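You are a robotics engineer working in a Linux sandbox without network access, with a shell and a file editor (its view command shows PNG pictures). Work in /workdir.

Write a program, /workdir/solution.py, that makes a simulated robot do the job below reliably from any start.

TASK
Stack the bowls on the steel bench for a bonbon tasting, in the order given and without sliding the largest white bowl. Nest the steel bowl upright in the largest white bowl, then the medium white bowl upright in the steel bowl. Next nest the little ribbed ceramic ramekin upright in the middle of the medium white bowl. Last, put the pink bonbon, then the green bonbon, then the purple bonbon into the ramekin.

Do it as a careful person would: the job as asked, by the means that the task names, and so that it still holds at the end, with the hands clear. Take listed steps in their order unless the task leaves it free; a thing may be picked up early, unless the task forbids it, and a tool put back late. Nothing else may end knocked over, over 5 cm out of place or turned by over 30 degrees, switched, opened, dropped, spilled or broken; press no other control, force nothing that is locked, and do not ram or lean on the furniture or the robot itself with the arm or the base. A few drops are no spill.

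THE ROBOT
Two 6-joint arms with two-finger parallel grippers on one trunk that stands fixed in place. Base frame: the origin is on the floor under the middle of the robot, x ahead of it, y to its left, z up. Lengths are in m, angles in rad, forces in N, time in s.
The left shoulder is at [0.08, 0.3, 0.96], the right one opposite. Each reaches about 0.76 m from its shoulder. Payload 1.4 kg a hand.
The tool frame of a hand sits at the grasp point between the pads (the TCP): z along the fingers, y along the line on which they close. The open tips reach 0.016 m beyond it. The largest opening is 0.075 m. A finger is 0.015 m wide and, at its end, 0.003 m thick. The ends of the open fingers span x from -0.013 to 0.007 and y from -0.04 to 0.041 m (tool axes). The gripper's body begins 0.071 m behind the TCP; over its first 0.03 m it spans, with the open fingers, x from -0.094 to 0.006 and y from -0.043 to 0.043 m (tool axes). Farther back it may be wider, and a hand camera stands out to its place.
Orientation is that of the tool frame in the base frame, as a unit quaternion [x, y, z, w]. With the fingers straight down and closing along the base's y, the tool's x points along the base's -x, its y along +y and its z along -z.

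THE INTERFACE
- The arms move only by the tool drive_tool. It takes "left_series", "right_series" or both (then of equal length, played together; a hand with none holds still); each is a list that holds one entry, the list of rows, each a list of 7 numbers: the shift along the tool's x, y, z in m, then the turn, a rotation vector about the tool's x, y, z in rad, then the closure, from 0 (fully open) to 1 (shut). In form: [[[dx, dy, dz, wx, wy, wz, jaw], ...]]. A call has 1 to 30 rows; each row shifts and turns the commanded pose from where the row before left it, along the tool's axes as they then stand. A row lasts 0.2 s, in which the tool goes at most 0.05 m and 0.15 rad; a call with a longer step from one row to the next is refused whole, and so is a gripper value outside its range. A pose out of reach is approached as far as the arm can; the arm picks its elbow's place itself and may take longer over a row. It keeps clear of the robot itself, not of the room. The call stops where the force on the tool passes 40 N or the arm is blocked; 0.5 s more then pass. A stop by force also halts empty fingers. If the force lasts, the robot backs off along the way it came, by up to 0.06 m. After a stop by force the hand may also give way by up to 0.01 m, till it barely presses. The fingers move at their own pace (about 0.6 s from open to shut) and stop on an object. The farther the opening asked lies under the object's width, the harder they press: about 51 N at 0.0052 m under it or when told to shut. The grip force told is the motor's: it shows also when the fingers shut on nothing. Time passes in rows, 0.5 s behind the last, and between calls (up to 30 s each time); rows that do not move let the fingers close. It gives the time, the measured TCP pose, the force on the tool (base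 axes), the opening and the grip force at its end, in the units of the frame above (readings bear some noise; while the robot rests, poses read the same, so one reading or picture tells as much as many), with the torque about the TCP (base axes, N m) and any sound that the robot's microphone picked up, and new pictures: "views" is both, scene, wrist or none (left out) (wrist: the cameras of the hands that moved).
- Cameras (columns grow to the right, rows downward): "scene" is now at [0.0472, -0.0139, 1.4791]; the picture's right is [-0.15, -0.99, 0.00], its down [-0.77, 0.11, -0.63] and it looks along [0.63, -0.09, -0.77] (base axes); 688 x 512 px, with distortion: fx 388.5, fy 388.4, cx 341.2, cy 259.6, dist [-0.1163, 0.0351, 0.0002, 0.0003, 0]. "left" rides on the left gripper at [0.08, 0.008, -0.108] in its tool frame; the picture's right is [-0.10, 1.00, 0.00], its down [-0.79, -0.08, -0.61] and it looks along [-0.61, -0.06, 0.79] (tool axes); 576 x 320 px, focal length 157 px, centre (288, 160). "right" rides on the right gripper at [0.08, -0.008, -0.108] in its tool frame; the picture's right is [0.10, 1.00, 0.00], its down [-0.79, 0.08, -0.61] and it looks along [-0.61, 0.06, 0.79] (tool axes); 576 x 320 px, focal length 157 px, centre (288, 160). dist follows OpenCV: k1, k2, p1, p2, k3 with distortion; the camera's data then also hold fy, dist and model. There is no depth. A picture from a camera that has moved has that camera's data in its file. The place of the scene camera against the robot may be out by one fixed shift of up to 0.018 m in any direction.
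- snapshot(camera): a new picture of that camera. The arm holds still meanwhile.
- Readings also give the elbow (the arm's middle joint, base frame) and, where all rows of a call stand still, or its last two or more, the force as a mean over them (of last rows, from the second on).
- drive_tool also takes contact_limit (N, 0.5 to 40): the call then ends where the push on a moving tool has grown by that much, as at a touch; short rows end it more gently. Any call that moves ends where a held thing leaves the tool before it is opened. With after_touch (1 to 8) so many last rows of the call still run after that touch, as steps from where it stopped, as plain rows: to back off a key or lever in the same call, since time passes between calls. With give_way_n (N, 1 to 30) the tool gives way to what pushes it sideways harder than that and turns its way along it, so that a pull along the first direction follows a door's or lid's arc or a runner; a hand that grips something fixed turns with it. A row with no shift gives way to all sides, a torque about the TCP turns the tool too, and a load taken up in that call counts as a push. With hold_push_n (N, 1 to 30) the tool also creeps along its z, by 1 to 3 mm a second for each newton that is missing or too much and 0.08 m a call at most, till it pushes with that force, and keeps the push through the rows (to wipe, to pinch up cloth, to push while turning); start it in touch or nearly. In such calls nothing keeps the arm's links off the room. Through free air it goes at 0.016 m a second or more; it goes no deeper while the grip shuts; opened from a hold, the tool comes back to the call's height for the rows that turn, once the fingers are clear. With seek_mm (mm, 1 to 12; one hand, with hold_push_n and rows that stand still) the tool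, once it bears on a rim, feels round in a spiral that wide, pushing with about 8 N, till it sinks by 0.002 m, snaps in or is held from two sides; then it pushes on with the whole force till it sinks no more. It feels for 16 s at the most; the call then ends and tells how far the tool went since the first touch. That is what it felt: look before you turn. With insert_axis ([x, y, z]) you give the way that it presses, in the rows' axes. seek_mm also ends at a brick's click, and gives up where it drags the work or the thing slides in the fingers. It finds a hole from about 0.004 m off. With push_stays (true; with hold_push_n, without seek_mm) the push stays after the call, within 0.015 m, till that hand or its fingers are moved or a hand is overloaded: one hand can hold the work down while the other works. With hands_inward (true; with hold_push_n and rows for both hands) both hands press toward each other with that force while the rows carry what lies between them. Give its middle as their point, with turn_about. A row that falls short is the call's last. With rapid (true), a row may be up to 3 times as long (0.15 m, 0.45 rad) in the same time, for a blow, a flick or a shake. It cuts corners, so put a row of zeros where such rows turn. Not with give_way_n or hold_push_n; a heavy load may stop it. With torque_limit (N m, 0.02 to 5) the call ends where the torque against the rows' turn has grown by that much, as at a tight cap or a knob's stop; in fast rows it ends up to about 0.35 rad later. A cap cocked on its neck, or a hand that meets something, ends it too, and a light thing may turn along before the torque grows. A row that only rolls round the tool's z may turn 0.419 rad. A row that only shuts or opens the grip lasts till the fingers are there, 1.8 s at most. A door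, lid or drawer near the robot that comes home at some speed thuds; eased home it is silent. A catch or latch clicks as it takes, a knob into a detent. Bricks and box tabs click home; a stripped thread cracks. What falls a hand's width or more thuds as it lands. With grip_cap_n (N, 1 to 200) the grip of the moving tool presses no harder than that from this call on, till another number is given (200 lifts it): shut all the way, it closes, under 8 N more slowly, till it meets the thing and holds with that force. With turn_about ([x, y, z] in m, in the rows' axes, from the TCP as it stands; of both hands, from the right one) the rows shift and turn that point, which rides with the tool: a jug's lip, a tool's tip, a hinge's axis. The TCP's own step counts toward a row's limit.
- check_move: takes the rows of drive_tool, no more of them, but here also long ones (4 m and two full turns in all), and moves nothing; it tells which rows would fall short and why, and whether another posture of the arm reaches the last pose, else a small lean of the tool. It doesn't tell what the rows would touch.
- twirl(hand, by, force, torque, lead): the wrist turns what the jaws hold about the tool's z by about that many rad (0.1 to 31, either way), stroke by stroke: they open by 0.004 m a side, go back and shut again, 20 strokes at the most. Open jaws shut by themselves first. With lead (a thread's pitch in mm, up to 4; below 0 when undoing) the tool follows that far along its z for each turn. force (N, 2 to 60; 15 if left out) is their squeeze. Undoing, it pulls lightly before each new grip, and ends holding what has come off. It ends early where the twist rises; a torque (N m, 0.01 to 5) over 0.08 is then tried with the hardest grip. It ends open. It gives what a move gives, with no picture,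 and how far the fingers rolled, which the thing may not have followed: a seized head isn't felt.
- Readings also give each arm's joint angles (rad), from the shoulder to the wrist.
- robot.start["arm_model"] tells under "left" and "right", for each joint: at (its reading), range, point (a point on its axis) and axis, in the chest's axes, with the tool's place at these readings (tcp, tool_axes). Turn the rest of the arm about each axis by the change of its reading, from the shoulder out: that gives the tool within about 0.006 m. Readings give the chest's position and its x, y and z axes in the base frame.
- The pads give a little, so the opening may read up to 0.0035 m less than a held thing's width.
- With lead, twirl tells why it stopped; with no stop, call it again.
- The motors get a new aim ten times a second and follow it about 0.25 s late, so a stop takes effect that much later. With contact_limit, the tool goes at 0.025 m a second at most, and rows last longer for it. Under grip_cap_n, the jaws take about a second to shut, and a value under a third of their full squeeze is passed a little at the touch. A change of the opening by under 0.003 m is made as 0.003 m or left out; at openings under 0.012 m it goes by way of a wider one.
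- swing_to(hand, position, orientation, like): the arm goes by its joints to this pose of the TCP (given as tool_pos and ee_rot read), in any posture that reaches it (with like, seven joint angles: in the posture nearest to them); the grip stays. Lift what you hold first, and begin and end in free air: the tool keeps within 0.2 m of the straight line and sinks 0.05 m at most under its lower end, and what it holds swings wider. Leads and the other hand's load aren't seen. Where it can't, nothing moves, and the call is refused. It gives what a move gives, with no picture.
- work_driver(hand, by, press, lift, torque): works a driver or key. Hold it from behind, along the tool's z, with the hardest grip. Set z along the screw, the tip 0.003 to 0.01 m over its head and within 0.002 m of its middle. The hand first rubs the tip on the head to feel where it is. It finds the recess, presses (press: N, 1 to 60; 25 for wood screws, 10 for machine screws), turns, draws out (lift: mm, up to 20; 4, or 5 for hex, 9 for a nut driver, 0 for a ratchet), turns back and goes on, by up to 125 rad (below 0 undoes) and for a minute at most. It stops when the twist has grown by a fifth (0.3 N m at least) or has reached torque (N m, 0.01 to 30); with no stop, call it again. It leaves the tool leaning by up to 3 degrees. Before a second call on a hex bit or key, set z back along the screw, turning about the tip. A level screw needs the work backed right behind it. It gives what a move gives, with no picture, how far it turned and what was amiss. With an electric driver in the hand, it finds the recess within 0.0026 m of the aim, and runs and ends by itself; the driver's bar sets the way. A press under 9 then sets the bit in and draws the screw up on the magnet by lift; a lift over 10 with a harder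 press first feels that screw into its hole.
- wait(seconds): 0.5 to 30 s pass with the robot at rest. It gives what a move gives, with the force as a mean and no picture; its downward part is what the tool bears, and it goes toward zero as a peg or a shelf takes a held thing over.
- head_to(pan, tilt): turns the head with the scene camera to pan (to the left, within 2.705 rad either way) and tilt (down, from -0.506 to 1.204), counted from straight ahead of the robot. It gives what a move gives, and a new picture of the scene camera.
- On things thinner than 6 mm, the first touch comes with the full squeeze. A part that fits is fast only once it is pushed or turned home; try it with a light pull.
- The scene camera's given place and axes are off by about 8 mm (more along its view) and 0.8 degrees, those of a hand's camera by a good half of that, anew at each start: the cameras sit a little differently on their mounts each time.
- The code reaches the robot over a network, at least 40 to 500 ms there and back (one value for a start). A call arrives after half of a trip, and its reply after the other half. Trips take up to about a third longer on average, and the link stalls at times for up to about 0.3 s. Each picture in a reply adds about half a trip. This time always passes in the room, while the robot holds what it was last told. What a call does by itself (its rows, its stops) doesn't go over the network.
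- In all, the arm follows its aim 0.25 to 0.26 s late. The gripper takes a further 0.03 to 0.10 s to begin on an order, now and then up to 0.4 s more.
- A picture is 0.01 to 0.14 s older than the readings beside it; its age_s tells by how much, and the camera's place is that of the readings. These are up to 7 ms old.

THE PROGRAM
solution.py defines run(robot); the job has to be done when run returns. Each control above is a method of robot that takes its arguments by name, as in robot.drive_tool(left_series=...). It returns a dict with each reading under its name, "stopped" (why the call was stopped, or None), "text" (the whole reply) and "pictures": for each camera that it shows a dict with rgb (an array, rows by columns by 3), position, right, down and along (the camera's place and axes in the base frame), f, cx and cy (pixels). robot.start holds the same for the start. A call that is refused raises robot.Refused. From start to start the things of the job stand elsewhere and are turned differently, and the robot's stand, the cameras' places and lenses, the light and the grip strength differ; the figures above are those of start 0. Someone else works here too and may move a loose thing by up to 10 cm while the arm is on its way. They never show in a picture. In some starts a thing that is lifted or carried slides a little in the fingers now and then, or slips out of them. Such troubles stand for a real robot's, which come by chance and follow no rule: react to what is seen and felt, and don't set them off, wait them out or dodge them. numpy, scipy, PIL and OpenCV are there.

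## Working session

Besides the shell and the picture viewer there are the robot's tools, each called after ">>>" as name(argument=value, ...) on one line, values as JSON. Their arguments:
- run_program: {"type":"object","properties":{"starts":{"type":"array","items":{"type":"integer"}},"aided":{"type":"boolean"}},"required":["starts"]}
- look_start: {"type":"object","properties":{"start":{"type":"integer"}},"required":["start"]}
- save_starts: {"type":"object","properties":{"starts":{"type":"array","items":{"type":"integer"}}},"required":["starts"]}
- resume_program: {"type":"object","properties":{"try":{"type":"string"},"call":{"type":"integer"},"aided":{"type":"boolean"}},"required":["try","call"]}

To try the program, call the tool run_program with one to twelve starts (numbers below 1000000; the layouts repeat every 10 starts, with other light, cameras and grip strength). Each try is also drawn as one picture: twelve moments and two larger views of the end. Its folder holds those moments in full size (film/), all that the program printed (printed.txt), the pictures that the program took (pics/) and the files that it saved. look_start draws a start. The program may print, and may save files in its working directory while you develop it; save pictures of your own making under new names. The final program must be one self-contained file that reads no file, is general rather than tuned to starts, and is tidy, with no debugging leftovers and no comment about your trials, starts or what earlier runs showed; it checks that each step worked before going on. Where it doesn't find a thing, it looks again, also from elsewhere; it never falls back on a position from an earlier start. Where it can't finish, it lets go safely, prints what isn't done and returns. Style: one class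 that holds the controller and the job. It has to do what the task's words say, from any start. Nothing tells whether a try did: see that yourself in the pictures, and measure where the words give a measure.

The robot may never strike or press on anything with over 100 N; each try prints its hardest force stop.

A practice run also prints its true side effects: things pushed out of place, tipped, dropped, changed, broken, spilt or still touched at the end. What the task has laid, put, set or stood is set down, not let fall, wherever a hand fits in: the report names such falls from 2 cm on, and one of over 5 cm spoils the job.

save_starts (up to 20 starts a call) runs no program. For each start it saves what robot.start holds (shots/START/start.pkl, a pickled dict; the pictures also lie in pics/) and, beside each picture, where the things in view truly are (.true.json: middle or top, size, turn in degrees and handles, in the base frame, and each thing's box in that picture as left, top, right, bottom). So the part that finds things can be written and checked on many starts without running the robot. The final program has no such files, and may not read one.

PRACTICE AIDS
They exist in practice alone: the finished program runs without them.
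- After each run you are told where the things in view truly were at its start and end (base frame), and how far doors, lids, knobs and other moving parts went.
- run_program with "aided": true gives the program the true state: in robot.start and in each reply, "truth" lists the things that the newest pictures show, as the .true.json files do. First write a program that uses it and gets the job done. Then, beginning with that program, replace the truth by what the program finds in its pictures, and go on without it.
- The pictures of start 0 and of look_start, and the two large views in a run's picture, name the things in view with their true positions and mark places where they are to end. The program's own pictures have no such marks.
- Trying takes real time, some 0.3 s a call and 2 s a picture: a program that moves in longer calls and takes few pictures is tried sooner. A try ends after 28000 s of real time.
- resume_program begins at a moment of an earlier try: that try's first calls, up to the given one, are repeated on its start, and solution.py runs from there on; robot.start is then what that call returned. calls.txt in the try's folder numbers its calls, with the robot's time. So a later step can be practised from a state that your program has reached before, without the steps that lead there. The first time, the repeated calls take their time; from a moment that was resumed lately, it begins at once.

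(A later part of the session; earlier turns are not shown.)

```bash
cd /workdir; for s in 22 23 29; do echo "== $s"; grep -h "^W\|^M cap" runs/019_start$s/dev.txt | awk '{if($1=="W")print; else printf "%s%s n%s %s>%s>%s | ", $3,$5,$7,$10,$11,$12; if($3==200) print ""}'; done
```

```text
== 22
== 23
W 28.8 3.7
4w n1 39.6/0.0>28.4/4.0>28.4/4.5 | 2w n1 39.2/0.1>28.0/4.3>28.0/4.7 | 40 n1 39.2/0.1>28.0/5.1>28.0/5.4 | 20 n1 38.8/0.0>28.0/5.6>28.0/5.4 | 10 n1 39.2/0.1>28.0/5.3>27.2/5.1 | 200w n1 33.2/0.0>28.4/0.8>28.4/1.2 | 
4w n2 39.2/0.1>28.4/10.9>27.2/4.9 | 2w n2 39.2/0.0>28.4/5.3>28.0/2.7 | 40 n2 38.8/0.0>28.0/6.6>27.2/4.2 | 20 n2 39.2/0.1>28.0/4.1>28.0/2.3 | 10 n2 38.8/0.0>28.0/5.4>27.6/4.0 | 200w n2 33.6/0.1>28.8/0.6>28.8/0.7 | 
4w n3 38.4/0.1>27.2/5.9>26.8/5.4 | 2w n3 38.8/0.0>27.6/3.8>27.6/3.5 | 40 n3 38.4/0.0>27.2/6.9>26.8/6.4 | 20 n3 38.8/0.0>27.2/5.7>27.2/5.8 | 10 n3 39.2/0.0>27.2/5.6>26.8/5.6 | 200w n3 33.6/0.1>28.8/0.0>28.8/0.0 | 
4w n4 38.8/0.0>26.8/5.2!>26.8/5.5 | 2w n4 38.4/0.1>27.2/2.4>27.2/3.6 | 40 n4 39.2/0.1>26.4/14.0>26.4/6.5 | 20 n4 38.4/0.1>27.2/2.9>27.2/3.3 | 10 n4 39.2/0.0>27.2/6.4>26.8/4.8 | 200w n4 32.8/0.0>28.0/1.2>28.0/0.5 | 
4w n5 39.2/0.1>26.8/3.9!>26.8/4.2 | 2w n5 38.8/0.0>26.8/4.3!>26.8/4.7 | 40 n5 38.8/0.1>26.8/4.8>26.8/4.9 | 20 n5 38.8/0.1>26.8/5.1>26.8/5.2 | 10 n5 38.8/0.0>26.8/5.1>26.4/5.1 | 200w n5 33.2/0.0>28.4/0.2>28.4/0.1 | 
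4w n6 39.2/0.1>27.2/3.0>27.2/3.5 | 2w n6 39.2/0.1>27.2/1.9>27.2/1.6 | 40 n6 39.2/0.0>27.2/3.2>27.2/3.0 | 20 n6 38.8/0.0>27.2/2.6>27.2/1.9 | 10 n6 39.2/0.0>27.6/1.4>27.6/1.5 | 200w n6 33.6/0.1>28.4/0.1>28.4/0.1 | 
4w n1 39.6/0.0>26.4/8.3>26.4/6.9 | 2w n1 40.0/0.0>26.8/7.3>27.2/0.0 | 40 n1 40.0/0.0>24.0/1.0>22.4/6.7 | 20 n1 40.4/0.1>24.0/6.7>23.2/3.5 | 10 n1 40.0/0.0>30.0/0.0>22.4/5.2 | 200w n1 33.6/0.0>28.4/0.1>28.4/0.0 | 
4w n2 39.6/0.0>26.8/0.1>26.4/0.2 | 2w n2 39.6/0.1>26.4/0.0>26.4/0.0 | 40 n2 40.4/0.1>25.2/0.1>23.2/3.4 | 20 n2 40.0/0.2>27.2/0.0>22.4/6.1 | 10 n2 40.4/0.0>27.2/0.0>22.4/5.8 | 200w n2 33.2/0.0>28.4/0.0>28.4/0.1 | 
4w n3 40.4/0.0>27.2/0.0>27.2/0.1 | 2w n3 40.4/0.0>27.2/0.0>27.2/0.1 | 40 n3 40.4/0.0>24.4/0.0>22.4/5.1 | 20 n3 40.4/0.0>25.6/0.1>23.2/3.4 | 10 n3 40.0/0.0>24.0/0.2>22.4/5.6 | 200w n3 33.2/0.0>28.4/0.1>28.4/0.0 | 
4w n4 40.4/0.1>27.2/0.1>27.2/0.1 | 2w n4 40.4/0.1>27.2/0.0>27.2/0.1 | 40 n4 40.4/0.0>23.2/3.9>23.2/3.5 | 20 n4 40.0/0.0>23.2/11.1>22.4/6.0 | 10 n4 40.4/0.1>23.2/4.0>23.2/3.2 | 200w n4 32.8/0.0>28.0/0.1>28.0/0.0 | 
4w n5 40.0/0.0>27.2/0.0>27.2/0.0 | 2w n5 40.0/0.0>27.2/0.0>27.2/0.1 | 40 n5 40.0/0.0>22.4/7.2>22.4/6.6 | 20 n5 40.4/0.1>23.2/2.9>23.2/3.4 | 10 n5 40.0/0.1>22.8/4.3>22.8/4.2 | 200w n5 33.6/0.0>28.8/0.0>28.8/0.1 | 
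4w n6 39.6/0.1>26.8/0.1>26.8/0.0 | 2w n6 39.6/0.0>24.8/0.2>24.8/0.0 | 40 n6 39.6/0.1>22.4/6.9>22.4/7.0 | 20 n6 40.4/0.0>22.4/5.7>22.4/5.9 | 10 n6 40.4/0.2>22.4/5.1>22.4/5.3 | 200w n6 33.6/0.0>28.4/0.0>28.4/0.1 | 
4w n1 41.6/0.1>32.4/0.1>26.4/0.1 | 2w n1 41.6/0.0>25.6/0.1>25.6/0.1 | 40 n1 41.6/0.0>25.6/0.0>23.2/2.9 | 20 n1 41.2/0.1>23.6/7.5>22.8/4.1 | 10 n1 40.8/0.0>30.8/0.1>22.8/4.5 | 200w n1 33.6/0.0>28.8/0.1>28.8/0.0 | 
4w n2 40.8/0.1>28.8/0.1>25.6/0.1 | 2w n2 40.8/0.1>28.8/0.0>25.6/0.2 | 40 n2 40.8/0.1>28.0/0.0>22.8/5.6 | 20 n2 40.8/0.1>27.6/0.1>22.8/5.0 | 10 n2 40.8/0.0>27.6/0.0>22.0/5.8 | 200w n2 33.2/0.0>28.4/0.0>28.4/0.2 | 
4w n3 41.2/0.1>25.2/0.0>25.2/0.1 | 2w n3 41.2/0.1>25.2/0.0>25.2/0.0 | 40 n3 41.2/0.1>23.6/6.6>23.2/3.6 | 20 n3 40.8/0.0>24.8/0.0>22.8/4.7 | 10 n3 40.8/0.1>24.8/0.1>22.8/4.5 | 200w n3 33.6/0.1>28.8/0.0>28.8/0.0 | 
4w n4 40.8/0.1>27.6/0.0>27.6/0.1 | 2w n4 40.8/0.1>24.8/0.1>24.8/0.0 | 40 n4 40.8/0.1>23.6/8.9>22.8/4.8 | 20 n4 40.8/0.0>23.6/5.1>23.2/3.1 | 10 n4 41.2/0.1>24.0/3.6>23.6/1.8 | 200w n4 33.6/0.1>28.8/0.1>28.8/0.1 | 
4w n5 40.4/0.0>25.6/0.1>25.6/0.1 | 2w n5 40.4/0.1>25.6/0.0>25.6/0.1 | 40 n5 41.6/0.1>23.2/3.8>23.2/3.5 | 20 n5 41.2/0.1>23.2/4.9>22.8/4.5 | 10 n5 40.8/0.1>22.8/5.5>22.8/4.6 | 200w n5 33.6/0.1>28.0/0.1>28.0/0.0 | 
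4w n6 40.8/0.0>25.6/0.1>25.6/0.1 | 2w n6 40.8/0.1>25.6/0.0>25.6/0.1 | 40 n6 40.8/0.0>22.4/4.5>22.4/5.1 | 20 n6 40.8/0.0>23.2/3.0>23.2/2.7 | 10 n6 41.2/0.1>22.8/3.9>22.8/3.9 | 200w n6 32.8/0.0>28.0/0.1>28.0/0.0 | 
== 29
W 27.799999999999997 3.4
4w n1 39.8/0.0>27.5/4.3>27.5/4.3 | 2w n1 39.5/0.0>29.5/0.1>27.5/4.1 | 40 n1 39.5/0.0>30.5/0.0>28.0/3.3 | 20 n1 39.0/0.0>29.0/0.5>27.2/5.8 | 10 n1 39.3/0.2>29.3/0.2>27.2/4.8 | 200w n1 32.3/0.0>27.8/3.1>27.8/2.8 | 
4w n2 38.7/0.1>27.8/8.9>27.0/5.9 | 2w n2 39.0/0.0>27.8/4.1>27.5/3.5 | 40 n2 38.5/0.1>28.5/13.2>27.0/5.6 | 20 n2 39.0/0.1>27.8/9.2>27.0/5.2 | 10 n2 39.0/0.1>27.8/7.4>26.7/4.8 | 200w n2 32.8/0.0>26.5/6.5>26.5/6.1 | 
4w n3 39.5/0.1>27.2/3.8>27.0/3.5 | 2w n3 39.0/0.0>27.0/3.3>27.0/3.9 | 40 n3 39.0/0.0>27.0/5.1>26.7/4.5 | 20 n3 38.7/0.1>27.0/5.5>26.7/4.6 | 10 n3 38.7/0.1>27.0/5.2>26.7/4.7 | 200w n3 32.8/0.0>26.5/6.9>26.5/5.9 | 
4w n4 39.5/0.0>26.5/13.6>26.0/0.0 | 2w n4 39.0/0.0>26.0/0.1>26.0/0.1 | 40 n4 39.0/0.0>22.7/10.8>22.2/6.6 | 20 n4 39.3/0.1>22.5/6.9>22.2/5.6 | 10 n4 39.3/0.2>23.5/1.7>23.5/0.7 | 200w n4 32.5/0.1>27.5/0.2>27.5/0.2 | 
4w n5 39.5/0.1>26.5/0.1>26.5/0.1 | 2w n5 39.5/0.0>24.5/0.0>24.5/0.2 | 40 n5 39.5/0.1>22.5/5.2>22.5/4.8 | 20 n5 39.5/0.0>22.5/5.4>22.5/4.7 | 10 n5 39.5/0.0>23.5/0.0>23.5/0.8 | 200w n5 32.5/0.0>27.5/0.1>27.5/0.1 | 
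4w n6 38.5/0.0>25.5/0.1>25.5/0.0 | 2w n6 38.5/0.1>26.5/0.1>26.5/0.0 | 40 n6 38.5/0.1>22.2/6.3>22.2/6.2 | 20 n6 39.3/0.0>23.5/1.5>23.5/1.3 | 10 n6 39.5/0.0>22.2/18.2>22.5/5.6 | 200w n6 32.5/0.1>27.5/0.0>27.5/0.0 | 
4w n1 40.5/0.0>24.5/0.0>24.5/0.1 | 2w n1 40.5/0.0>30.7/0.0>25.5/0.1 | 40 n1 40.5/0.1>23.2/4.1>23.0/2.8 | 20 n1 40.0/0.1>24.0/0.5>22.2/5.3 | 10 n1 40.3/0.0>24.3/0.1>22.5/5.0 | 200w n1 32.5/0.1>27.5/0.0>27.5/0.0 | 
4w n2 40.5/0.0>28.5/0.0>25.5/0.1 | 2w n2 40.5/0.1>28.0/0.1>24.5/0.0 | 40 n2 40.5/0.0>27.5/0.0>22.5/4.9 | 20 n2 40.5/0.0>27.5/0.1>22.5/4.6 | 10 n2 39.5/0.0>26.5/0.1>23.5/1.1 | 200w n2 32.5/0.0>27.5/0.0>27.5/0.1 | 
4w n3 39.5/0.1>24.5/0.0>24.5/0.0 | 2w n3 39.5/0.1>26.5/0.1>26.5/0.0 | 40 n3 39.5/0.0>24.0/1.0>22.5/5.3 | 20 n3 40.5/0.0>25.5/0.2>23.0/3.0 | 10 n3 40.0/0.1>24.0/0.7>22.5/5.0 | 200w n3 32.5/0.1>27.5/0.1>27.5/0.1 | 
4w n4 39.5/0.0>26.5/0.0>26.5/0.2 | 2w n4 39.5/0.1>26.5/0.1>26.5/0.1 | 40 n4 39.5/0.0>22.7/6.7>22.5/5.5 | 20 n4 39.5/0.0>23.8/1.1>22.5/5.8 | 10 n4 40.5/0.0>27.5/0.1>22.5/4.6 | 200w n4 32.5/0.0>27.5/0.1>27.5/0.1 | 
4w n5 39.5/0.1>26.5/0.0>26.5/0.1 | 2w n5 39.5/0.0>26.5/0.1>26.5/0.1 | 40 n5 39.5/0.1>22.5/4.9>22.5/4.6 | 20 n5 39.5/0.1>22.5/5.8>22.5/5.1 | 10 n5 39.5/0.1>23.8/1.1>23.8/1.1 | 200w n5 32.8/0.1>27.8/0.0>27.8/0.0 | 
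4w n6 39.8/0.1>24.8/0.1>24.8/0.1 | 2w n6 39.8/0.1>26.7/0.1>26.7/0.0 | 40 n6 39.8/0.0>22.2/6.1>22.2/6.6 | 20 n6 40.3/0.0>22.5/5.9>22.5/5.6 | 10 n6 40.5/0.0>23.0/3.4>23.0/3.3 | 200w n6 32.0/0.1>27.0/0.0>27.0/0.1 | 
4w n1 41.0/0.1>25.0/0.0>25.0/0.1 | 2w n1 41.0/0.1>25.0/0.1>25.0/0.0 | 40 n1 41.0/0.1>23.8/3.5>22.5/5.7 | 20 n1 41.5/0.2>31.5/0.2>23.0/3.2 | 10 n1 41.0/0.1>25.0/0.0>23.0/4.4 | 200w n1 32.0/0.1>27.0/0.0>27.0/0.0 | 
4w n2 41.0/0.1>28.0/0.2>25.0/0.2 | 2w n2 41.0/0.1>29.0/0.1>26.0/0.0 | 40 n2 41.0/0.0>29.0/0.1>22.5/6.6 | 20 n2 41.5/0.0>28.5/0.1>23.0/2.8 | 10 n2 41.0/0.1>28.0/0.0>23.0/4.0 | 200w n2 32.0/0.0>27.0/0.0>27.0/0.1 | 
4w n3 41.0/0.2>25.0/0.0>25.0/0.0 | 2w n3 41.0/0.1>25.0/0.0>25.0/0.2 | 40 n3 41.0/0.1>23.8/4.6>23.5/2.0 | 20 n3 41.5/0.2>25.5/0.0>23.0/3.6 | 10 n3 41.0/0.1>23.8/3.4>23.5/1.8 | 200w n3 32.5/0.0>27.5/0.1>27.5/0.1 | 
4w n4 41.5/0.1>25.5/0.1>25.5/0.1 | 2w n4 41.5/0.0>25.5/0.0>25.5/0.2 | 40 n4 41.5/0.0>23.8/6.2>23.2/2.5 | 20 n4 41.3/0.0>23.8/8.3>23.0/4.0 | 10 n4 41.0/0.0>23.5/3.3>23.5/2.1 | 200w n4 32.5/0.1>27.5/0.0>27.5/0.0 | 
4w n5 41.5/0.0>25.5/0.0>25.5/0.1 | 2w n5 41.5/0.1>25.5/0.2>25.5/0.1 | 40 n5 41.5/0.1>23.5/13.1>22.7/5.2 | 20 n5 40.8/0.1>23.0/6.4>22.7/5.0 | 10 n5 40.8/0.2>23.0/5.6>22.7/4.9 | 200w n5 32.8/0.0>27.8/0.0>27.8/0.1 | 
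4w n6 40.8/0.1>24.8/0.0>24.8/0.1 | 2w n6 40.8/0.1>24.8/0.1>24.8/0.1 | 40 n6 40.8/0.1>22.7/5.2>22.7/5.2 | 20 n6 40.8/0.0>23.0/5.4>22.7/5.2 | 10 n6 40.8/0.1>23.0/5.5>22.7/5.2 | 200w n6 32.8/0.0>27.8/0.0>27.8/0.0 | 
```

```bash
cd /workdir; tail -n 12 runs/010_start0/printed.txt | cut -c1-300; tail -n 5 runs/029_start11/printed.txt | cut -c1-300; grep -l -i "broke" runs/*/printed.txt runs/*/calls.txt 2>/dev/null | head -40
```

```text
[364   644s]     move r to [568.5 -48.2 976.7] miss [-0.1 -0.3 -1.5] 0.2deg lean 1 calls 3 bias [-1 -3  3 -2  1 -3]
[366   644s]   fit70 lar 95/84 ste 90/79 med 87/76 ram 93/53 pur -/100 | pur err [ 2.3 -0.1  0.5] tilt 13/13 rel [-12.0  -6.0  25.0] lar [586.0 -45.0]
[368   650s]     move r to [568.6 -47.8 964.2] miss [ 0.4  0.3 -0.8] 0.2deg lean 0 calls 2 bias [-2 -7  5 -2  1 -2]
[370   652s]     jaws r 34.0 -> 33.8 F 0.1 moved [0.9 0.7 0.1]
[370   652s]     let go, moved [1.2 1.0 2.0]
[371   656s]     move r to [ 556.5  -53.0 1054.1] miss [ 0.7  0.0 -1.7] 0.3deg lean 8 calls 1 bias [ 1 -4  5 -3  1  0]
[373   656s]   fit71 lar 98/81 ste 90/80 med 86/84 ram 92/85 pin 0x/0x gre 100/100 pur 100/- | pur err [ 1.3  5.3 -5.5] tilt 0/40 rel [ -7.0 -12.0   2.0] lar [586.0 -45.0]
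[373   656s] GO ON
[374   661s]     move r to [ 551.5  -56.5 1092.4] miss [-0.1 -0.5  0.5] 0.2deg lean 4 calls 1 bias [ 1 -4  5 -3  2 -1]
[375   668s]     move r to [ 250.0 -550.0 1100.0] miss [-0.4 -0.5 -4.1] 0.3deg lean 0 calls 1 bias [ 2 -4 -3  2  2 -1]
[376   668s]   fit72 lar 96 ste 86 med 87 ram 93 pin 0x gre 100 pur 100 | pur err [ 2.9  4.8 -5.4] tilt 0/40 rel [ -7.0 -12.0   2.0] lar [586.0 -45.0]
real 2295 cpu 65 robot 668
```

```bash
cd /workdir; for s in 21 23 27 29; do echo "== $s"; grep -h "^CL\|^SER" runs/028_start$s/dev.txt | awk '{if($1=="SER")print "\n"$0; else printf "%s %s>%s>%s(%s) t%s | ", $4,$5,$6,$7,$8,$9}' | cut -c1-2600; done
```

```text
== 21

SER pin 41 -0.3 2.7
U1 28.1>31.3/0.1>31.3/0.1(29.0) t1.7 | C2q 28.0>30.4/0.1>30.4/0.1(28.8) t1.6 | C2q 28.0>30.4/0.1>30.4/0.1(28.6) t1.9 | U2 26.6>28.7/0.1>28.7/0.1(28.4) t1.8 | C4 26.8>27.0/1.8>27.0/1.8(28.2) t0.9 | U2 26.3>26.7/3.5>26.7/2.8(27.9) t1.3 | C4 25.9>26.4/3.2>26.4/4.1(27.7) t0.8 | C4 26.4>26.1/4.6>26.1/4.9(27.6) t1.0 | U0 26.8>25.5/5.7>25.5/6.6(27.6) t1.1 | U1 26.1>29.3/0.1>29.3/0.0(27.2) t1.6 | U0 25.9>25.8/0.1!>25.8/0.1(27.0) t1.6 | C2q 25.3>27.8/0.0>27.8/0.0(26.2) t1.9 | U1 24.1>26.7/0.2>26.7/0.1(26.0) t1.6 | C2q 24.4>26.7/0.0>26.7/0.0(25.8) t2.0 | C4 24.7>23.8/0.1>23.8/0.1(25.6) t0.8 | C1 23.6>22.9/0.8>22.9/0.8(24.5) t0.8 | U1 22.9>25.8/0.1>25.8/0.1(23.8) t1.7 | C4 22.4>22.3/1.8>22.3/1.6(23.6) t1.0 | C2q 22.5>22.6/0.7>25.5/0.2(23.2) t2.3 | U1 21.3>22.3/1.7>22.3/2.2(23.0) t1.0 | C7.5 21.9>20.9/6.6>20.9/6.5(23.0) t0.9 | U0 21.3>21.7/3.5>21.7/3.7(22.6) t0.9 | U0 21.4>20.9/8.1!>20.9/7.8(22.7) t1.1 | C1 21.3>21.2/6.6!>21.2/6.7(22.5) t1.2 | C7.5 21.4>21.2/6.0!>21.2/5.9(22.6) t1.2 | C7.5 20.8>21.2/5.8>21.2/5.6(22.6) t0.9 | C4 21.6>21.7/3.5>21.7/3.6(22.6) t0.9 | C2 21.7>21.5/4.5>21.5/3.9(22.7) t0.8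 | U1 21.8>22.0/2.4>22.0/2.4(22.6) t1.0 | C2q 21.2>21.2/6.5!>21.2/6.3(22.7) t1.2 | C7.5 20.9>20.6/43.5>20.3/0.1(22.6) t0.9 | U2 19.6>22.3/0.0>22.3/0.1(21.3) t1.7 | U0 19.3>19.4/0.0>19.4/0.3(21.1) t0.8 | C4 18.8>18.0/3.2>18.0/3.6(20.0) t1.0 | U2 18.9>22.0/0.1>22.0/0.0(19.5) t6.5 | U0 17.9>17.1/8.5!>17.1/8.8(19.3) t1.0 | 
SER pin 41 -0.9 5.7
C2 23.9>23.2/0.1>23.2/0.1(25.0) t0.8 | U2 22.2>25.2/0.1>25.2/0.2(23.9) t1.7 | C1 22.0>22.3/0.2>22.3/0.1(23.7) t0.8 | C4 21.4>20.3/0.0>20.3/0.1(22.8) t0.9 | U2 20.2>23.2/0.1>23.2/0.2(21.4) t1.8 | C2 20.5>19.4/1.4>19.4/1.2(21.2) t1.0 | C4 19.8>18.8/2.2>18.8/1.7(20.4) t0.8 | C2 18.9>19.1/1.1>19.1/1.5(19.9) t1.0 | C4 18.1>18.6/2.3>18.6/2.6(19.7) t0.9 | U0 17.9>18.3/3.6>18.3/3.9(19.5) t0.9 | C7.5 17.6>17.7/7.0!>17.7/7.5(19.5) t1.3 | C7.5 18.2>18.3/3.1!>18.3/3.7(19.3) t1.2 | U2 18.7>20.6/0.1>20.6/0.0(19.3) t1.6 | U2 17.3>13.3/35.7!>17.4/0.0(19.1) t1.1 | 
SER pin 41 -0.5 3.4
C7.5 23.7>23.5/0.1>23.5/0.0(25.0) t0.8 | C2q 23.3>23.8/0.1>23.8/0.1(24.1) t1.4 | C2q 21.9>23.8/0.1>23.8/0.1(23.7) t1.6 | C2q 22.3>22.6/0.0>22.6/0.1(23.5) t1.5 | C2q 21.3>23.8/0.1>23.8/0.1(22.9) t2.0 | U0 21.0>20.6/0.1>20.6/0.1(22.7) t1.0 | U0 20.2>20.6/0.1>20.6/0.1(21.4) t0.8 | U0 19.1>18.6/0.1>18.6/0.0(20.8) t1.0 | C2q 18.5>20.6/0.0>20.6/0.1(19.5) t2.1 | C2q 18.7>20.6/0.1>20.6/0.1(19.3) t2.0 | U2 17.9>20.6/0.0>20.6/0.1(19.1) t1.8 | 
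SER pin 41 1.7 3.6
C7.5 23.8>24.4/0.0>24.4/0.2(25.0) t1.0 | U0 22.9>23.2/0.1>23.2/0.1(24.5) t0.9 | C2 22.6>22.3/0.1>22.3/0.1(23.7) t0.9 | C2q 21.4>23.2/0.0>23.2/0.1(22.8) t1.4 | C4 21.8>21.2/0.0>21.2/0.1(22.6) t0.8 | U1 20.5>23.2/0.1>23.2/0.0(21.7) t1.5 | C1 20.5>19.4/0.0>19.4/0.0(21.5) t0.7 | C2 19.0>18.3/0.1>18.3/0.1(20.2) t1.0 | U1 17.8>20.3/0.1>20.3/0.1(19.1) t1.6 | 
== 23

SER pin 41 -0.4 1.6
U2 27.3>27.6/4.0>27.6/3.3(29.0) t1.2 | C2 27.0>27.2/4.0>27.2/3.7(28.8) t1.0 | C1 27.6>27.2/4.5>27.2/5.1(28.5) t1.1 | U0 27.5>28.0/2.6>28.0/3.0(28.6) t0.8 | U2 27.1>27.6/4.4>27.6/3.6(28.7) t1.4 | C7.5 27.4>27.2/4.5!>27.2/4.4(28.7) t1.2 | C1 27.0>27.2/4.9>27.2/5.2(28.6) t1.0 | C4 27.0>28.0/3.3>28.0/3.0(28.6) t0.8 | U1 27.6>30.0/0.1>30.0/0.0(28.7) t1.9 | C1 27.1>27.2/6.0!>27.2/5.7(28.5) t1.3 | C2q 28.0>30.8/0.0>30.8/0.0(28.6) t2.2 | C1 27.5>28.0/1.9>28.0/2.4(28.4) t1.0 | C7.5 27.1>26.4/8.2!>26.4/8.6(28.5) t1.3 | C7.5 26.5>27.2/6.7>27.2/6.5(28.2) t1.2 | U0 27.4>27.6/3.8>27.6/4.1(28.4) t1.0 | C7.5 27.9>28.0/2.2>28.0/1.7(28.6) t1.0 | U1 27.1>28.0/3.8>28.0/3.8(28.5) t1.3 | C1 27.4>27.2/2.5>27.2/2.6(28.8) t0.8 | U0 27.2>26.4/6.7!>26.4/7.2(28.4) t1.1 | C7.5 27.3>27.2/4.0>27.2/3.6(28.1) t1.0 | C2q 26.3>28.8/0.0>28.8/0.1(28.2) t2.2 | C1 26.4>26.8/4.5>26.8/4.2(28.0) t0.8 | C4 27.3>27.2/2.9!>27.2/2.9(28.0) t1.3 | U2 26.6>27.2/3.5>27.2/3.7(28.0) t1.2 | U1 26.5>26.8/4.0>26.8/4.5(28.1) t1.2 | C4 26.7>27.2/2.9>27.2/2.5(28.1) t1.0 | C2q 27.4>30.0/0.1>30.0/0.1(28.0) t1.9 | C2 27.1>26.8/4.1>26.8/4.5(27.8) t1.0 | U1 26.4>28.8/0.1>28.8/0.0(27.9) t1.6 | U0 27.0>26.8/0.1>26.8/0.0(27.7) t0.8 | C1 26.2>24.8/0.1>24.8/0.0(27.1) t1.0 | C2q 24.3>26.0/0.1>26.0/0.1(25.7) t2.1 | C2q 24.6>26.4/0.0>26.4/0.0(25.5) t2.1 | U1 24.1>24.4/0.0>24.4/0.1(25.3) t1.2 | C7.5 23.5>22.8/2.5>22.8/2.5(24.7) t1.0 | C4 23.3>22.4/3.9>22.4/3.8(24.1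) t1.0 | U0 22.6>23.2/2.0>23.2/2.4(23.8) t1.1 | C4 22.0>22.0/6.1!>22.0/6.0(23.8) t1.3 | U0 22.5>22.8/3.1!>22.8/3.3(23.6) t1.2 | C7.5 22.6>22.4/3.8>22.4/4.1(23.7) t1.0 | C7.5 22.5>22.8/2.1>22.8/2.9(23.6) t1.2 | C7.5 22.8>22.0/7.2>21.6/7.0(23.6) t1.0 | U2 22.6>24.8/0.0>24.8/0.1(23.3) t1.7 | C2 21.3>22.0/5.7>22.0/6.2(23.1) t1.0 | C7.5 21.5>22.0/5.2>22.0/5.8(23.3) t0.8 | 
SER pin 41 -0.7 1.1
C7.5 23.5>25.2/0.0>25.2/0.1(25.0) t1.0 | C2q 22.8>25.6/0.1>25.6/0.1(24.8) t2.1 | U2 23.9>26.4/0.1>26.4/0.0(24.6) t1.9 | C2q 22.4>22.8/1.6>22.8/1.6(24.4) t1.7 | U2 22.6>24.8/0.1>24.8/0.1(23.8) t1.7 | U1 22.2>25.2/0.2>25.2/0.0(23.6) t1.7 | U0 21.6>22.0/3.9>22.0/4.1(23.4) t0.9 | C2q 21.7>22.4/2.5>22.4/2.7(23.3) t1.6 | U0 22.4>21.2/7.3>21.2/7.7(23.2) t1.2 | C2q 22.1>22.8/2.2>22.8/2.0(22.9) t1.4 | U2 21.6>23.6/0.1>23.6/0.0(23.2) t1.6 | C7.5 22.1>21.6/0.0>21.6/0.0(23.0) t1.1 | C4 21.0>21.6/0.1>21.6/0.1(22.1) t1.0 | U1 20.6>23.6/0.2>23.6/0.1(21.6) t1.7 | U1 20.3>23.6/0.0>23.6/0.1(21.4) t1.7 | C2q 20.3>22.8/0.0>22.8/0.1(21.2) t2.1 | C7.5 19.2>19.2/3.1!>19.2/3.2(21.0) t1.3 | U0 19.3>19.6/1.3>19.6/1.6(20.6) t1.0 | U2 19.5>22.8/0.1>22.8/0.2(20.3) t1.9 | U1 18.1>18.4/4.9>18.4/5.4(20.1) t1.2 | C2q 19.1>21.6/0.0>21.6/0.1(20.0) t2.2 | C4 18.5>18.4/4.9>18.4/5.1(19.8) t1.2 | C2 18.8>18.4/5.0>18.4/5.2(19.8) t1.0 | C4 18.2>18.4/5.3>18.4/5.5(19.8) t1.1 | U0 18.2>15.2/32.3!>18.0/0.0(19.8) t1.1 | 
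SER pin 41 -589.0 0.9
U2 24.3>27.2/0.1>27.2/0.0(25.0) t1.9 | U0 24.0>24.0/0.0>24.0/0.0(24.8) t1.0 | U2 23.3>26.4/0.0>26.4/0.2(24.2) t1.9 | C7.5 23.4>25.2/0.0>25.2/0.0(24.0) t1.1 | U0 23.0>23.2/0.0>23.2/0.0(23.8) t1.0 | C7.5 21.7>21.2/0.0>21.2/0.1(23.3) t1.0 | C2 20.8>21.2/0.1>21.2/0.1(22.1) t1.0 | C1 20.4>20.0/0.0>20.0/0.0(21.4) t1.0 | C2 18.7>18.0/0.0>18.0/0.1(20.5) t0.8 | C4 17.8>17.2/1.4>17.2/0.7(19.1) t0.8 | 
== 27

SER pin 65 -0.8 28.0
C7.5 27.3>27.9/0.1>27.9/0.1(29.0) t1.2 | U1 27.0>29.1/0.1>29.1/0.0(28.3) t1.9 | C2q 27.1>29.5/0.0>29.5/0.0(28.1) t2.4 | C4 25.9>25.7/0.1>25.7/0.0(27.9) t1.3 | C7.5 24.8>24.2/0.0>24.2/0.0(26.6) t1.2 | C4 23.4>22.6/0.1>22.6/0.0(25.2) t1.3 | U1 23.1>23.6/0.0>23.6/0.1(23.7) t1.3 | C2q 21.8>24.5/0.0>24.5/0.1(23.4) t2.4 | C1 21.3>21.4/0.6>21.4/0.0(23.2) t1.2 | U2 20.5>23.6/0.3>23.6/0.3(22.1) t2.2 | U1 20.0>22.6/0.1>22.6/0.3(21.9) t2.1 | C2 21.0>19.8/0.0>19.8/0.3(21.7) t1.2 | C2 19.8>19.8/0.1>19.8/0.1(20.6) t1.3 | C4 18.5>18.0/0.7>18.0/0.2(20.0) t1.2 | 
SER pin 65 -6.8 19.4
U2 23.3>23.6/0.1>23.6/0.0(25.0) t1.7 | U0 22.7>22.6/0.0>22.6/0.1(24.1) t1.5 | U1 21.8>24.5/0.0>24.5/0.1(23.2) t2.0 | C1 21.3>20.5/0.1>20.5/0.1(23.0) t1.2 | U1 20.2>20.5/0.0>20.5/0.0(21.5) t1.4 | C2q 19.7>22.6/0.0>22.6/0.0(20.8) t2.4 | C2 19.6>18.6/0.1>18.6/0.1(20.6) t1.5 | C2 17.7>16.4/0.0>16.4/0.1(19.4) t1.3 | 
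SER pin 41 -0.2 5.0
U1 23.8>25.4/0.1>25.4/0.1(25.0) t2.0 | C1 24.0>22.9/2.3>22.9/1.7(24.8) t1.2 | U2 22.8>23.2/1.2>23.2/1.6(24.1) t6.3 | U1 22.4>25.4/0.0>25.4/0.0(23.9) t1.7 | U0 22.1>21.7/8.0!>21.7/8.2(23.7) t1.3 | C1 21.6>22.0/6.3>22.0/6.5(23.4) t1.5 | C2 21.4>22.6/3.3>22.6/3.6(23.4) t1.7 | C2q 22.9>23.2/1.1>23.2/0.8(23.5) t2.5 | C7.5 22.6>22.9/3.3>22.9/3.4(23.5) t1.3 | U2 21.7>24.2/0.0>24.2/0.0(23.7) t1.9 | C7.5 22.8>22.0/0.1>22.0/0.2(23.5) t1.3 | C4 21.4>20.8/3.4>20.8/3.1(22.5) t1.2 | U2 21.2>24.2/0.0>24.2/0.0(22.1) t2.2 | C7.5 20.4>20.8/3.8>20.8/3.0(21.9) t1.3 | U2 19.9>20.5/4.2>20.5/4.2(21.8) t1.7 | U0 20.7>20.8/3.5>20.8/2.4(21.7) t1.0 | U0 20.2>20.5/3.7>20.5/3.4(21.6) t1.5 | C7.5 20.8>22.6/0.2>22.6/0.1(21.5) t1.3 | U2 19.7>20.5/4.4>20.5/4.2(21.3) t1.6 | U2 20.0>22.0/0.0>22.0/0.0(21.5) t1.8 | C4 20.0>20.1/0.2>20.1/0.0(21.3) t1.3 | C1 19.1>18.9/3.9>18.9/3.8(20.5) t1.1 | C1 19.1>19.2/2.2>19.2/2.3(20.2) t1.3 | C4 18.8>18.3/6.4>18.3/6.0(20.1) t1.3 | C4 18.9>18.9/3.1>18.9/2.6(19.9) t1.0 | U0 18.9>15.2/36.0!>18.9/0.0(19.8) t1.2 | C2 17.5>17.4/3.5>17.4/3.3(19.1) t1.1 | 
== 29

SER pin 41 1.4 6.0
U1 28.1>31.2/0.1>31.2/0.1(29.0) t1.9 | C2 26.9>27.8/2.6>27.8/3.0(28.8) t1.2 | U0 27.4>26.7/6.7!>26.7/7.0(28.7) t1.7 | C2 27.5>28.3/1.5>28.3/1.4(28.4) t1.2 | C7.5 27.2>27.2/4.6!>27.2/5.0(28.6) t1.4 | C7.5 27.5>27.8/2.8>27.8/3.3(28.6) t1.1 | C2 26.9>27.5/4.1>27.5/3.6(28.7) t1.1 | C2 27.2>27.5/4.0>27.5/4.2(28.6) t1.2 | C1 27.4>28.0/3.1>28.0/2.9(28.6) t1.2 | C7.5 27.5>27.8/4.0>27.8/3.5(28.7) t1.0 | U0 27.1>27.5/4.1>27.5/4.2(28.8) t1.2 | C4 28.0>27.5/4.8>27.5/5.2(28.7) t1.0 | C4 27.3>27.5/4.8>27.5/4.4(28.8) t1.0 | U1 28.2>28.5/0.5>28.5/1.5(28.8) t1.1 | U1 27.9>31.0/0.1>31.0/0.0(28.9) t1.8 | C2 27.3>27.8/4.0>27.8/3.3(28.7) t1.1 | C4 28.0>27.5/4.1>27.8/4.1(28.7) t1.2 | C2 28.0>27.5/4.1>27.5/4.7(28.8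) t1.2 | U2 27.9>31.0/0.0>31.0/0.1(28.8) t2.1 | U0 27.5>27.8/3.9>27.8/3.8(28.6) t1.1 | C2 27.6>27.8/5.1>27.8/4.5(28.8) t0.9 | U0 27.3>27.5/0.1!>27.5/0.2(28.9) t1.2 | C2q 26.9>28.5/0.1>28.5/0.1(28.0) t2.3 | C4 26.7>27.0/0.2>27.0/0.1(27.8) t1.1 | C2 25.6>25.0/0.9>25.0/0.3(27.2) t0.9 | U2 24.4>27.2/0.0>27.2/0.2(25.9) t2.0 | U1 24.1>26.2/0.1>26.2/0.0(25.7) t1.9 | U0 24.2>23.2/7.4>23.2/7.1(25.5) t1.0 | C4 24.4>24.0/2.9>24.0/3.4(25.1) t1.1 | C1 24.3>24.3/2.2>24.3/2.3(25.0) t0.9 | U1 23.9>26.2/0.0>26.2/0.0(25.0) t1.9 | C2 23.4>23.5/5.9!>23.5/5.3(24.8) t1.4 | U0 23.9>23.2/6.6>23.2/6.7(24.9) t0.9 | U0 23.8>23.2/6.8>23.2/7.2(24.7) t1.3 | C1 23.3>23.5/6.1>23.5/5.4(24.7) t1.3 | U0 23.3>24.0/3.5>24.0/3.8(24.8) t1.1 | C7.5 23.9>23.2/7.3!>23.2/7.0(24.9) t1.4 | C4 23.7>23.5/13.9>22.7/10.1(24.8) t1.1 | C2q 22.5>24.5/0.0>24.5/0.0(24.5) t2.1 | U1 23.6>26.5/0.0>26.5/0.0(24.3) t1.8 | U2 22.5>25.5/0.0>25.5/0.1(24.1) t1.6 | C1 21.9>22.0/2.5!>22.0/1.8(23.9) t1.4 | U2 22.0>22.2/1.9>22.2/1.4(23.2) t1.6 | U2 21.2>24.0/0.1>24.0/0.1(22.9) t2.1 | C4 21.9>21.7/2.9>21.7/2.7(22.7) t1.0 | 
SER pin 41 1.5 6.3
C4 24.0>22.7/0.1>22.7/0.0(25.0) t1.5 | C2q 22.9>25.0/0.0>25.0/0.1(23.7) t2.2 | U1 22.2>25.3/0.0>25.3/0.1(23.5) t1.7 | U2 22.1>22.2/0.9>22.2/0.3(23.3) t1.3 | C1 21.8>21.7/2.3>21.7/2.3(22.5) t1.1 | U0 21.5>20.5/7.0>20.5/6.8(22.4) t1.3 | C2 21.0>20.8/6.0>20.8/5.8(22.2) t1.1 | U1 21.0>21.3/3.2>21.3/3.2(22.2) t1.1 | U0 21.4>21.7/1.7>21.7/2.1(22.2) t0.9 | U0 20.5>20.0/13.5>20.0/12.5(22.3) t0.9 | U2 20.1>20.8/4.9>20.8/4.8(21.8) t1.3 | C2q 21.2>23.8/0.0>23.8/0.0(22.0) t2.2 | U1 21.0>21.3/3.0>21.3/3.1(21.8) t1.2 | U2 20.1>20.3/0.1!>20.3/0.0(22.0) t1.8 | C4 19.3>18.5/1.5>18.5/1.4(20.9) t0.9 | U2 19.1>19.5/0.1>19.5/0.1(19.9) t1.3 | C2q 17.8>18.0/2.1>18.0/2.5(19.5) t1.7 | U2 17.5>17.7/3.6>17.7/3.8(19.1) t1.5 | 
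SER pin 41 2.0 7.1
C2q 23.0>25.7/0.0>25.7/0.0(25.0) t2.0 | C1 23.5>22.7/0.1>22.7/0.0(24.8) t1.1 | C4 21.8>21.7/0.0>21.7/0.1(23.6) t1.2 | C1 21.7>20.8/0.1>20.8/0.0(22.4) t1.2 | C7.5 20.7>20.8/0.1>20.8/0.0(21.4) t1.1 | C2 20.3>19.0/0.0>19.0/0.7(20.9) t1.1 | C2 18.9>19.0/0.0>19.0/0.2(19.8) t1.1 | C1 17.3>17.5/3.5>17.5/3.8(19.2) t1.1 | 
SER pin 41 1.4 6.6
U1 24.2>24.5/0.0>24.5/0.1(25.0) t1.3 | C4 23.4>22.5/0.1>22.5/0.1(24.6) t1.1 | C2q 22.3>22.5/0.0>22.5/0.0(23.3) t1.7 | C2q 21.5>23.5/0.0>23.5/0.1(22.7) t2.3 | C4 21.9>20.5/0.0>20.5/0.1(22.5) t1.2 | U1 19.8>22.5/0.0>22.5/0.1(21.3) t1.9 | U2 19.5>22.5/0.1>22.5/0.0(21.1) t1.8 | C7.5 19.4>18.7/0.2>18.7/0.6(20.9) t1.1 | U1 17.7>18.2/2.0>18.2/2.4(19.6) t1.3 | C2 17.7>18.5/1.5>18.5/0.9(19.2) t1.2 | U1 18.1>20.5/0.1>20.5/0.0(19.0) t2.1 | 
```

```bash
cd /workdir; tail -n 32 runs/020_start21/solution.py | cut -c1-250; for s in 21 22 23 29; do echo "== $s"; grep -h "^SER" runs/020_start$s/dev.txt | cut -c1-420; done
```

```text
            if arm.squeeze > 3: break
        note('PROBES', pr); o = st()
        s.send(hand, [arm.command] * 3); o += st(); r1 = rel(); t1 = t2 = t3 = s.robot.truth[name]
        here = s.pose(hand); lost = 0
        try:
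            if arm.squeeze > 1.5:
                s.move(hand, raised(here, 0.012), 0); o += st(); t2 = t3 = s.robot.truth[name]
                if t2['centre'][2] > t0['centre'][2] + .004:
                    up = raised(here, 0.016); side = np.cross(Z, ahead); w = [rigid(shift=side * k) @ up for k in (.012, -.012, .012, -.012, 0)]
                    s.follow(hand, w, 0.025, 0); o += st(); s.read(s.robot.wait(seconds=1)); o += st(); s.send(hand, [arm.command]); t3 = s.robot.truth[name]
        except RuntimeError: lost = 1
        mv = lambda t: (np.array(t['centre']) - t0['centre']) * 1e3
        note(f'TRIAL {name[:3]} {hand[0]} pitch {pitch:.0f} e {e} to {to} rel {r0[0]:.1f} {r0[1]:.1f} {r0[2]:.1f} d {r1[0]-r0[0]:.1f} {r1[1]-r0[1]:.1f} {r1[2]-r0[2]:.1f} mv {mv(t1) @ ahead:.0f} lift {mv(t2)[2]:.0f} {mv(t3)[2]:.0f} tilt {t0["tilt"]} {
        b = arm.bias.copy(); s.move(hand, here, 0); arm.bias = b
        s.set_jaws(hand, 0.044)
        s.move(hand, backed_off(s.pose(hand), 0.05), 0, 0.02)
        s.doubt(name, 0, np.array([0.006, 0.006, 0]))
    def work(s):
        s.clear_view(); s.survey()
        T = s.robot.truth; k = [(.594,-.348),(.711,-.399),(.687,-.357),(.675,-.392),(.625,-.5),(.582,-.401),(.677,-.273),(.707,-.208),(.722,-.327),(.648,-.429)]
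        k = int(np.argmin(np.linalg.norm(np.array(k) - T[STEEL]['centre'][:2], axis=1))); rnd = np.random.default_rng(k + 100)
        s.calibrate('left'); s.only = True
        for i in range(12):
            name = GREEN if i % 6 > 2 else PURPLE
            try:
                if name not in s.frames: s.withdraw(); s.survey()
                if name not in s.frames or s.place_of(name)[0] < 0.505: continue
                s.trial('left', name, [23, 32, 38][rnd.integers(3)] + 6 * (name == GREEN), [-4, -2.7, -1.4][(i + k) % 3] - 1.8 * (name == GREEN), 25.3)
            except (RuntimeError, s.robot.Refused) as e:
                note('ERR', e); s.attempt(lambda: s.set_jaws('left', 0.044)); s.attempt(lambda: s.move('left', backed_off(s.pose('left'), 0.05), 0))
        s.withdraw()
Dev = Exp
== 21
== 22
== 23
== 29
```

```bash
cd /workdir; cat runs/016_start29/solution.py | cut -c1-220; cat runs/016_start29/printed.txt | cut -c1-200 | head -60;  for s in 22 23 29; do echo "== $s"; grep -h "^SER" runs/021_start$s/dev.txt | cut -c1-300; done
```

```text
import numpy as np
def run(robot):
    f = open('dev.txt', 'w')
    def go(rows, **kw):
        r = robot.drive_tool(left_series=[rows], views='none', **kw); return r
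    c = lambda mm: 1 - mm / 75
    s = [1]
    def mv(mm):
        s[0] = -s[0]; return [0.001 * s[0], 0, 0, 0, 0, 0, c(mm)]
    def still(mm): return [0, 0, 0, 0, 0, 0, c(mm)]
    def rd(r): return f"{r['left_opening'] * 1e3:.1f}"
    go([[0, 0, -0.04, 0, 0, 0, 0]])
    for a in 75, 68, 61, 54, 47, 40, 35, 32, 29.5:
        out = f'step {a}:'
        for extra in 0, 1, 2, 3, 5:
            r0 = go([still(a)])
            r = go([mv(26.3) for _ in range(1 + extra)]); r2 = robot.wait(seconds=0.5); r3 = robot.wait(seconds=1)
            out += f" | +{extra} dt {r['time'] - r0['time']:.1f} {rd(r0)}>{rd(r)} {rd(r2)} {rd(r3)}"
        r0 = go([still(a)]); r = go([still(26.3)]); r2 = robot.wait(seconds=0.5)
        out += f" | still dt {r['time'] - r0['time']:.1f} {rd(r)} {rd(r2)}"
        print(out, file=f)
    for st in 1, 2, 3.1, 5:
        out = f'ramp {st}:'
        for extra in 0, 0, 1, 2, 3:
            r0 = go([still(44)])
            r = go([mv(x) for x in np.arange(26.3, 43.9, st)[::-1]] + [mv(26.3) for _ in range(extra)]); r2 = robot.wait(seconds=0.5); r3 = robot.wait(seconds=1)
            out += f" | +{extra} dt {r['time'] - r0['time']:.1f} {rd(r0)}>{rd(r)} {rd(r2)} {rd(r3)}"
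        print(out, file=f)
    for cap in 3, 6:
        out = f'cap {cap}:'
        for extra in 0, 1, 2, 3, 4, 5, 6, 8:
            r0 = go([still(44)], grip_cap_n=200)
            r = go([mv(23) for _ in range(1 + extra)], grip_cap_n=cap); r2 = robot.wait(seconds=0.5); r3 = robot.wait(seconds=1)
            out += f" | +{extra} dt {r['time'] - r0['time']:.1f} {rd(r0)}>{rd(r)} {rd(r2)} {rd(r3)}"
        print(out, file=f)
    print(r['text'], file=f)
    print(robot.snapshot(camera='left').keys(), file=f)
    f.close()
== 22
SER pin 26  28.4/1.9 27.4/4.2 27.7/4.0 27.1/10.3 27.4/4.2 27.7/2.3 28.1/1.8 28.4/0.9 27.1/4.1 27.7/2.2 28.1/1.7 26.7/4.2
SER pin 26  27.7/1.8 27.4/2.7 27.1/3.2 27.7/1.4 26.7/4.4 27.4/3.0 27.7/1.5 20.8/20.3! 25.4/0.1 25.4/0.1
SER pin 26  31.4/2.0 30.4/1.0 24.4/0.4 28.7/1.0 25.7/0.2 30.4/1.3 24.4/0.0 30.7/1.5 25.7/0.4 27.1/0.1
SER gre 26  26.1/8.9 26.7/3.9 28.1/1.6 28.1/1.1 27.1/3.6 27.1/5.1 28.1/0.7 26.7/11.8 28.1/1.0 27.1/4.1 28.1/10.3 28.1/1.0
SER gre 26  27.4/5.7 27.4/2.4 27.1/3.8 26.1/9.2 27.1/3.7! 26.4/1.9! 26.4/0.0 24.8/2.4 25.4/1.4 24.8/2.6 25.1/2.1 25.1/3.6
SER gre 26  28.1/1.0 27.7/2.3 27.4/3.3 26.1/8.7 26.4/10.9 27.1/4.6 27.4/3.1 28.1/1.7 27.1/4.2 27.4/2.3 28.1/1.6 26.7/5.4
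SER gre 26  26.7/4.6 27.4/2.3 27.1/3.1 26.4/10.1 27.1/4.1 26.7/5.2 27.4/3.1 27.7/2.1 26.7/5.2 27.1/3.2 27.7/2.3 26.7/5.4
SER pur 26  28.1/1.2 26.7/2.6 27.1/2.0 27.4/1.9 26.4/3.9! 27.1/3.7 28.1/0.8 27.7/3.0 26.7/4.9 26.4/3.0 27.7/0.9 28.1/1.3
SER pur 26  28.1/0.8 28.1/2.3 28.1/1.5 26.1/0.0! 25.1/0.0
SER pur 26  25.1/5.0 26.4/1.9! 25.4/4.8 28.7/1.2 26.4/2.5 26.7/1.6 25.4/5.5 25.7/3.0 26.4/1.6 26.7/1.9 25.7/3.9 26.4/3.2
== 23
SER pin 26  26.0/9.9 27.2/2.7 28.0/1.7 26.8/5.2 26.8/5.1 27.2/3.0 27.6/1.7 26.4/5.1 26.4/6.2 27.2/3.7 27.6/2.7 28.0/1.6
SER pin 26  38.0/1.5 28.4/1.6 28.0/2.8 28.0/1.5 27.2/5.7 27.6/3.2 28.0/2.0 28.0/1.1 26.4/5.4 27.2/2.9 26.4/6.0! 26.4/5.4
SER pin 26  26.0/0.1! 26.8/0.0
SER gre 26  27.2/5.0 27.2/2.8 28.0/1.7 26.8/5.5 26.8/4.9 27.2/3.7 27.6/2.2 26.8/5.7 25.6/0.1 26.4/0.1
SER gre 26  28.8/1.6 27.6/4.6 28.4/2.7 28.8/2.5 29.2/1.8 28.0/4.9 28.4/3.4 28.8/1.7 28.8/2.2 28.0/4.7 28.8/3.0 28.8/1.7
SER gre 26  28.4/2.8 27.2/4.9 27.6/1.4 26.4/5.2 28.0/1.7 27.2/2.4 27.6/1.6 26.4/5.0 27.2/1.9 27.2/1.8 27.6/0.9 26.4/3.7
SER gre 26  28.4/1.5 27.2/2.1 26.4/5.3 26.0/4.6 26.8/3.2 27.2/2.4 26.8/4.1 26.4/2.8 26.4/3.9 25.6/6.8! 25.6/6.0 28.0/0.8
SER pur 26  34.4/1.9 34.4/1.3 28.8/2.7 35.2/1.8 34.8/1.8 34.8/1.1 28.4/3.0 28.8/1.7 28.4/3.1 27.2/2.6 27.6/2.6 26.8/5.6
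SER pur 26  34.8/1.6 34.8/0.9 34.8/1.4 26.8/10.5 26.4/0.2 26.4/0.0
SER pur 26  25.2/7.7 26.4/0.1 24.8/1.8 25.6/0.6 26.0/0.2 26.8/0.0
== 29
SER pin 26  27.2/6.1 27.5/3.3 27.8/2.4 26.7/6.2 26.7/5.2 27.2/3.2 27.0/3.3 27.5/2.4 27.0/2.8 27.2/2.2 27.5/1.1 26.2/4.6
SER pin 26  26.7/2.4 26.5/3.4! 26.7/1.9 26.5/3.0 26.2/4.5! 26.2/8.3 27.0/2.3 27.0/1.5 26.0/4.6 26.5/2.9 27.0/1.8 26.0/5.4
SER pin 26  38.2/1.4 38.2/1.0 38.2/1.4 38.2/1.0 38.2/1.2 38.2/1.3 38.2/1.8 38.2/0.8 38.0/1.0 38.0/0.4 34.5/1.8 31.8/2.2
SER gre 47  28.8/2.2 27.8/4.8 28.3/3.4 28.8/2.6 29.0/1.1 28.0/4.1 28.5/3.0 29.0/1.6 29.0/1.3 28.0/5.2 28.5/3.1 28.8/1.9
SER gre 47  28.5/3.1 27.5/4.7 27.5/4.7 28.8/1.4 28.3/2.6 28.0/4.1 28.5/2.3 28.8/1.8 28.5/2.9 27.5/4.8 27.2/4.0 28.5/1.5
SER gre 47  28.3/3.1 27.2/5.3 28.0/4.0 28.5/2.7 28.8/0.5 26.5/8.2 27.0/0.0 27.0/0.1
SER gre 47  26.2/0.3 24.5/0.7 24.5/0.6 25.3/0.1 26.2/0.0
SER pur 26  26.7/2.0 27.0/1.6 25.5/2.2 25.7/1.2 26.0/1.6 27.0/0.1 25.3/1.3 25.5/0.8 25.5/1.3 26.5/0.1 26.5/0.0
SER pur 26  30.7/0.7 27.5/4.2 28.3/3.4 28.5/1.7 28.5/1.1 26.5/8.3 24.3/0.0 24.3/0.1
SER pur 26  25.7/2.1 26.7/0.1 25.0/3.3 25.3/1.8 26.2/0.1 26.2/0.1
```

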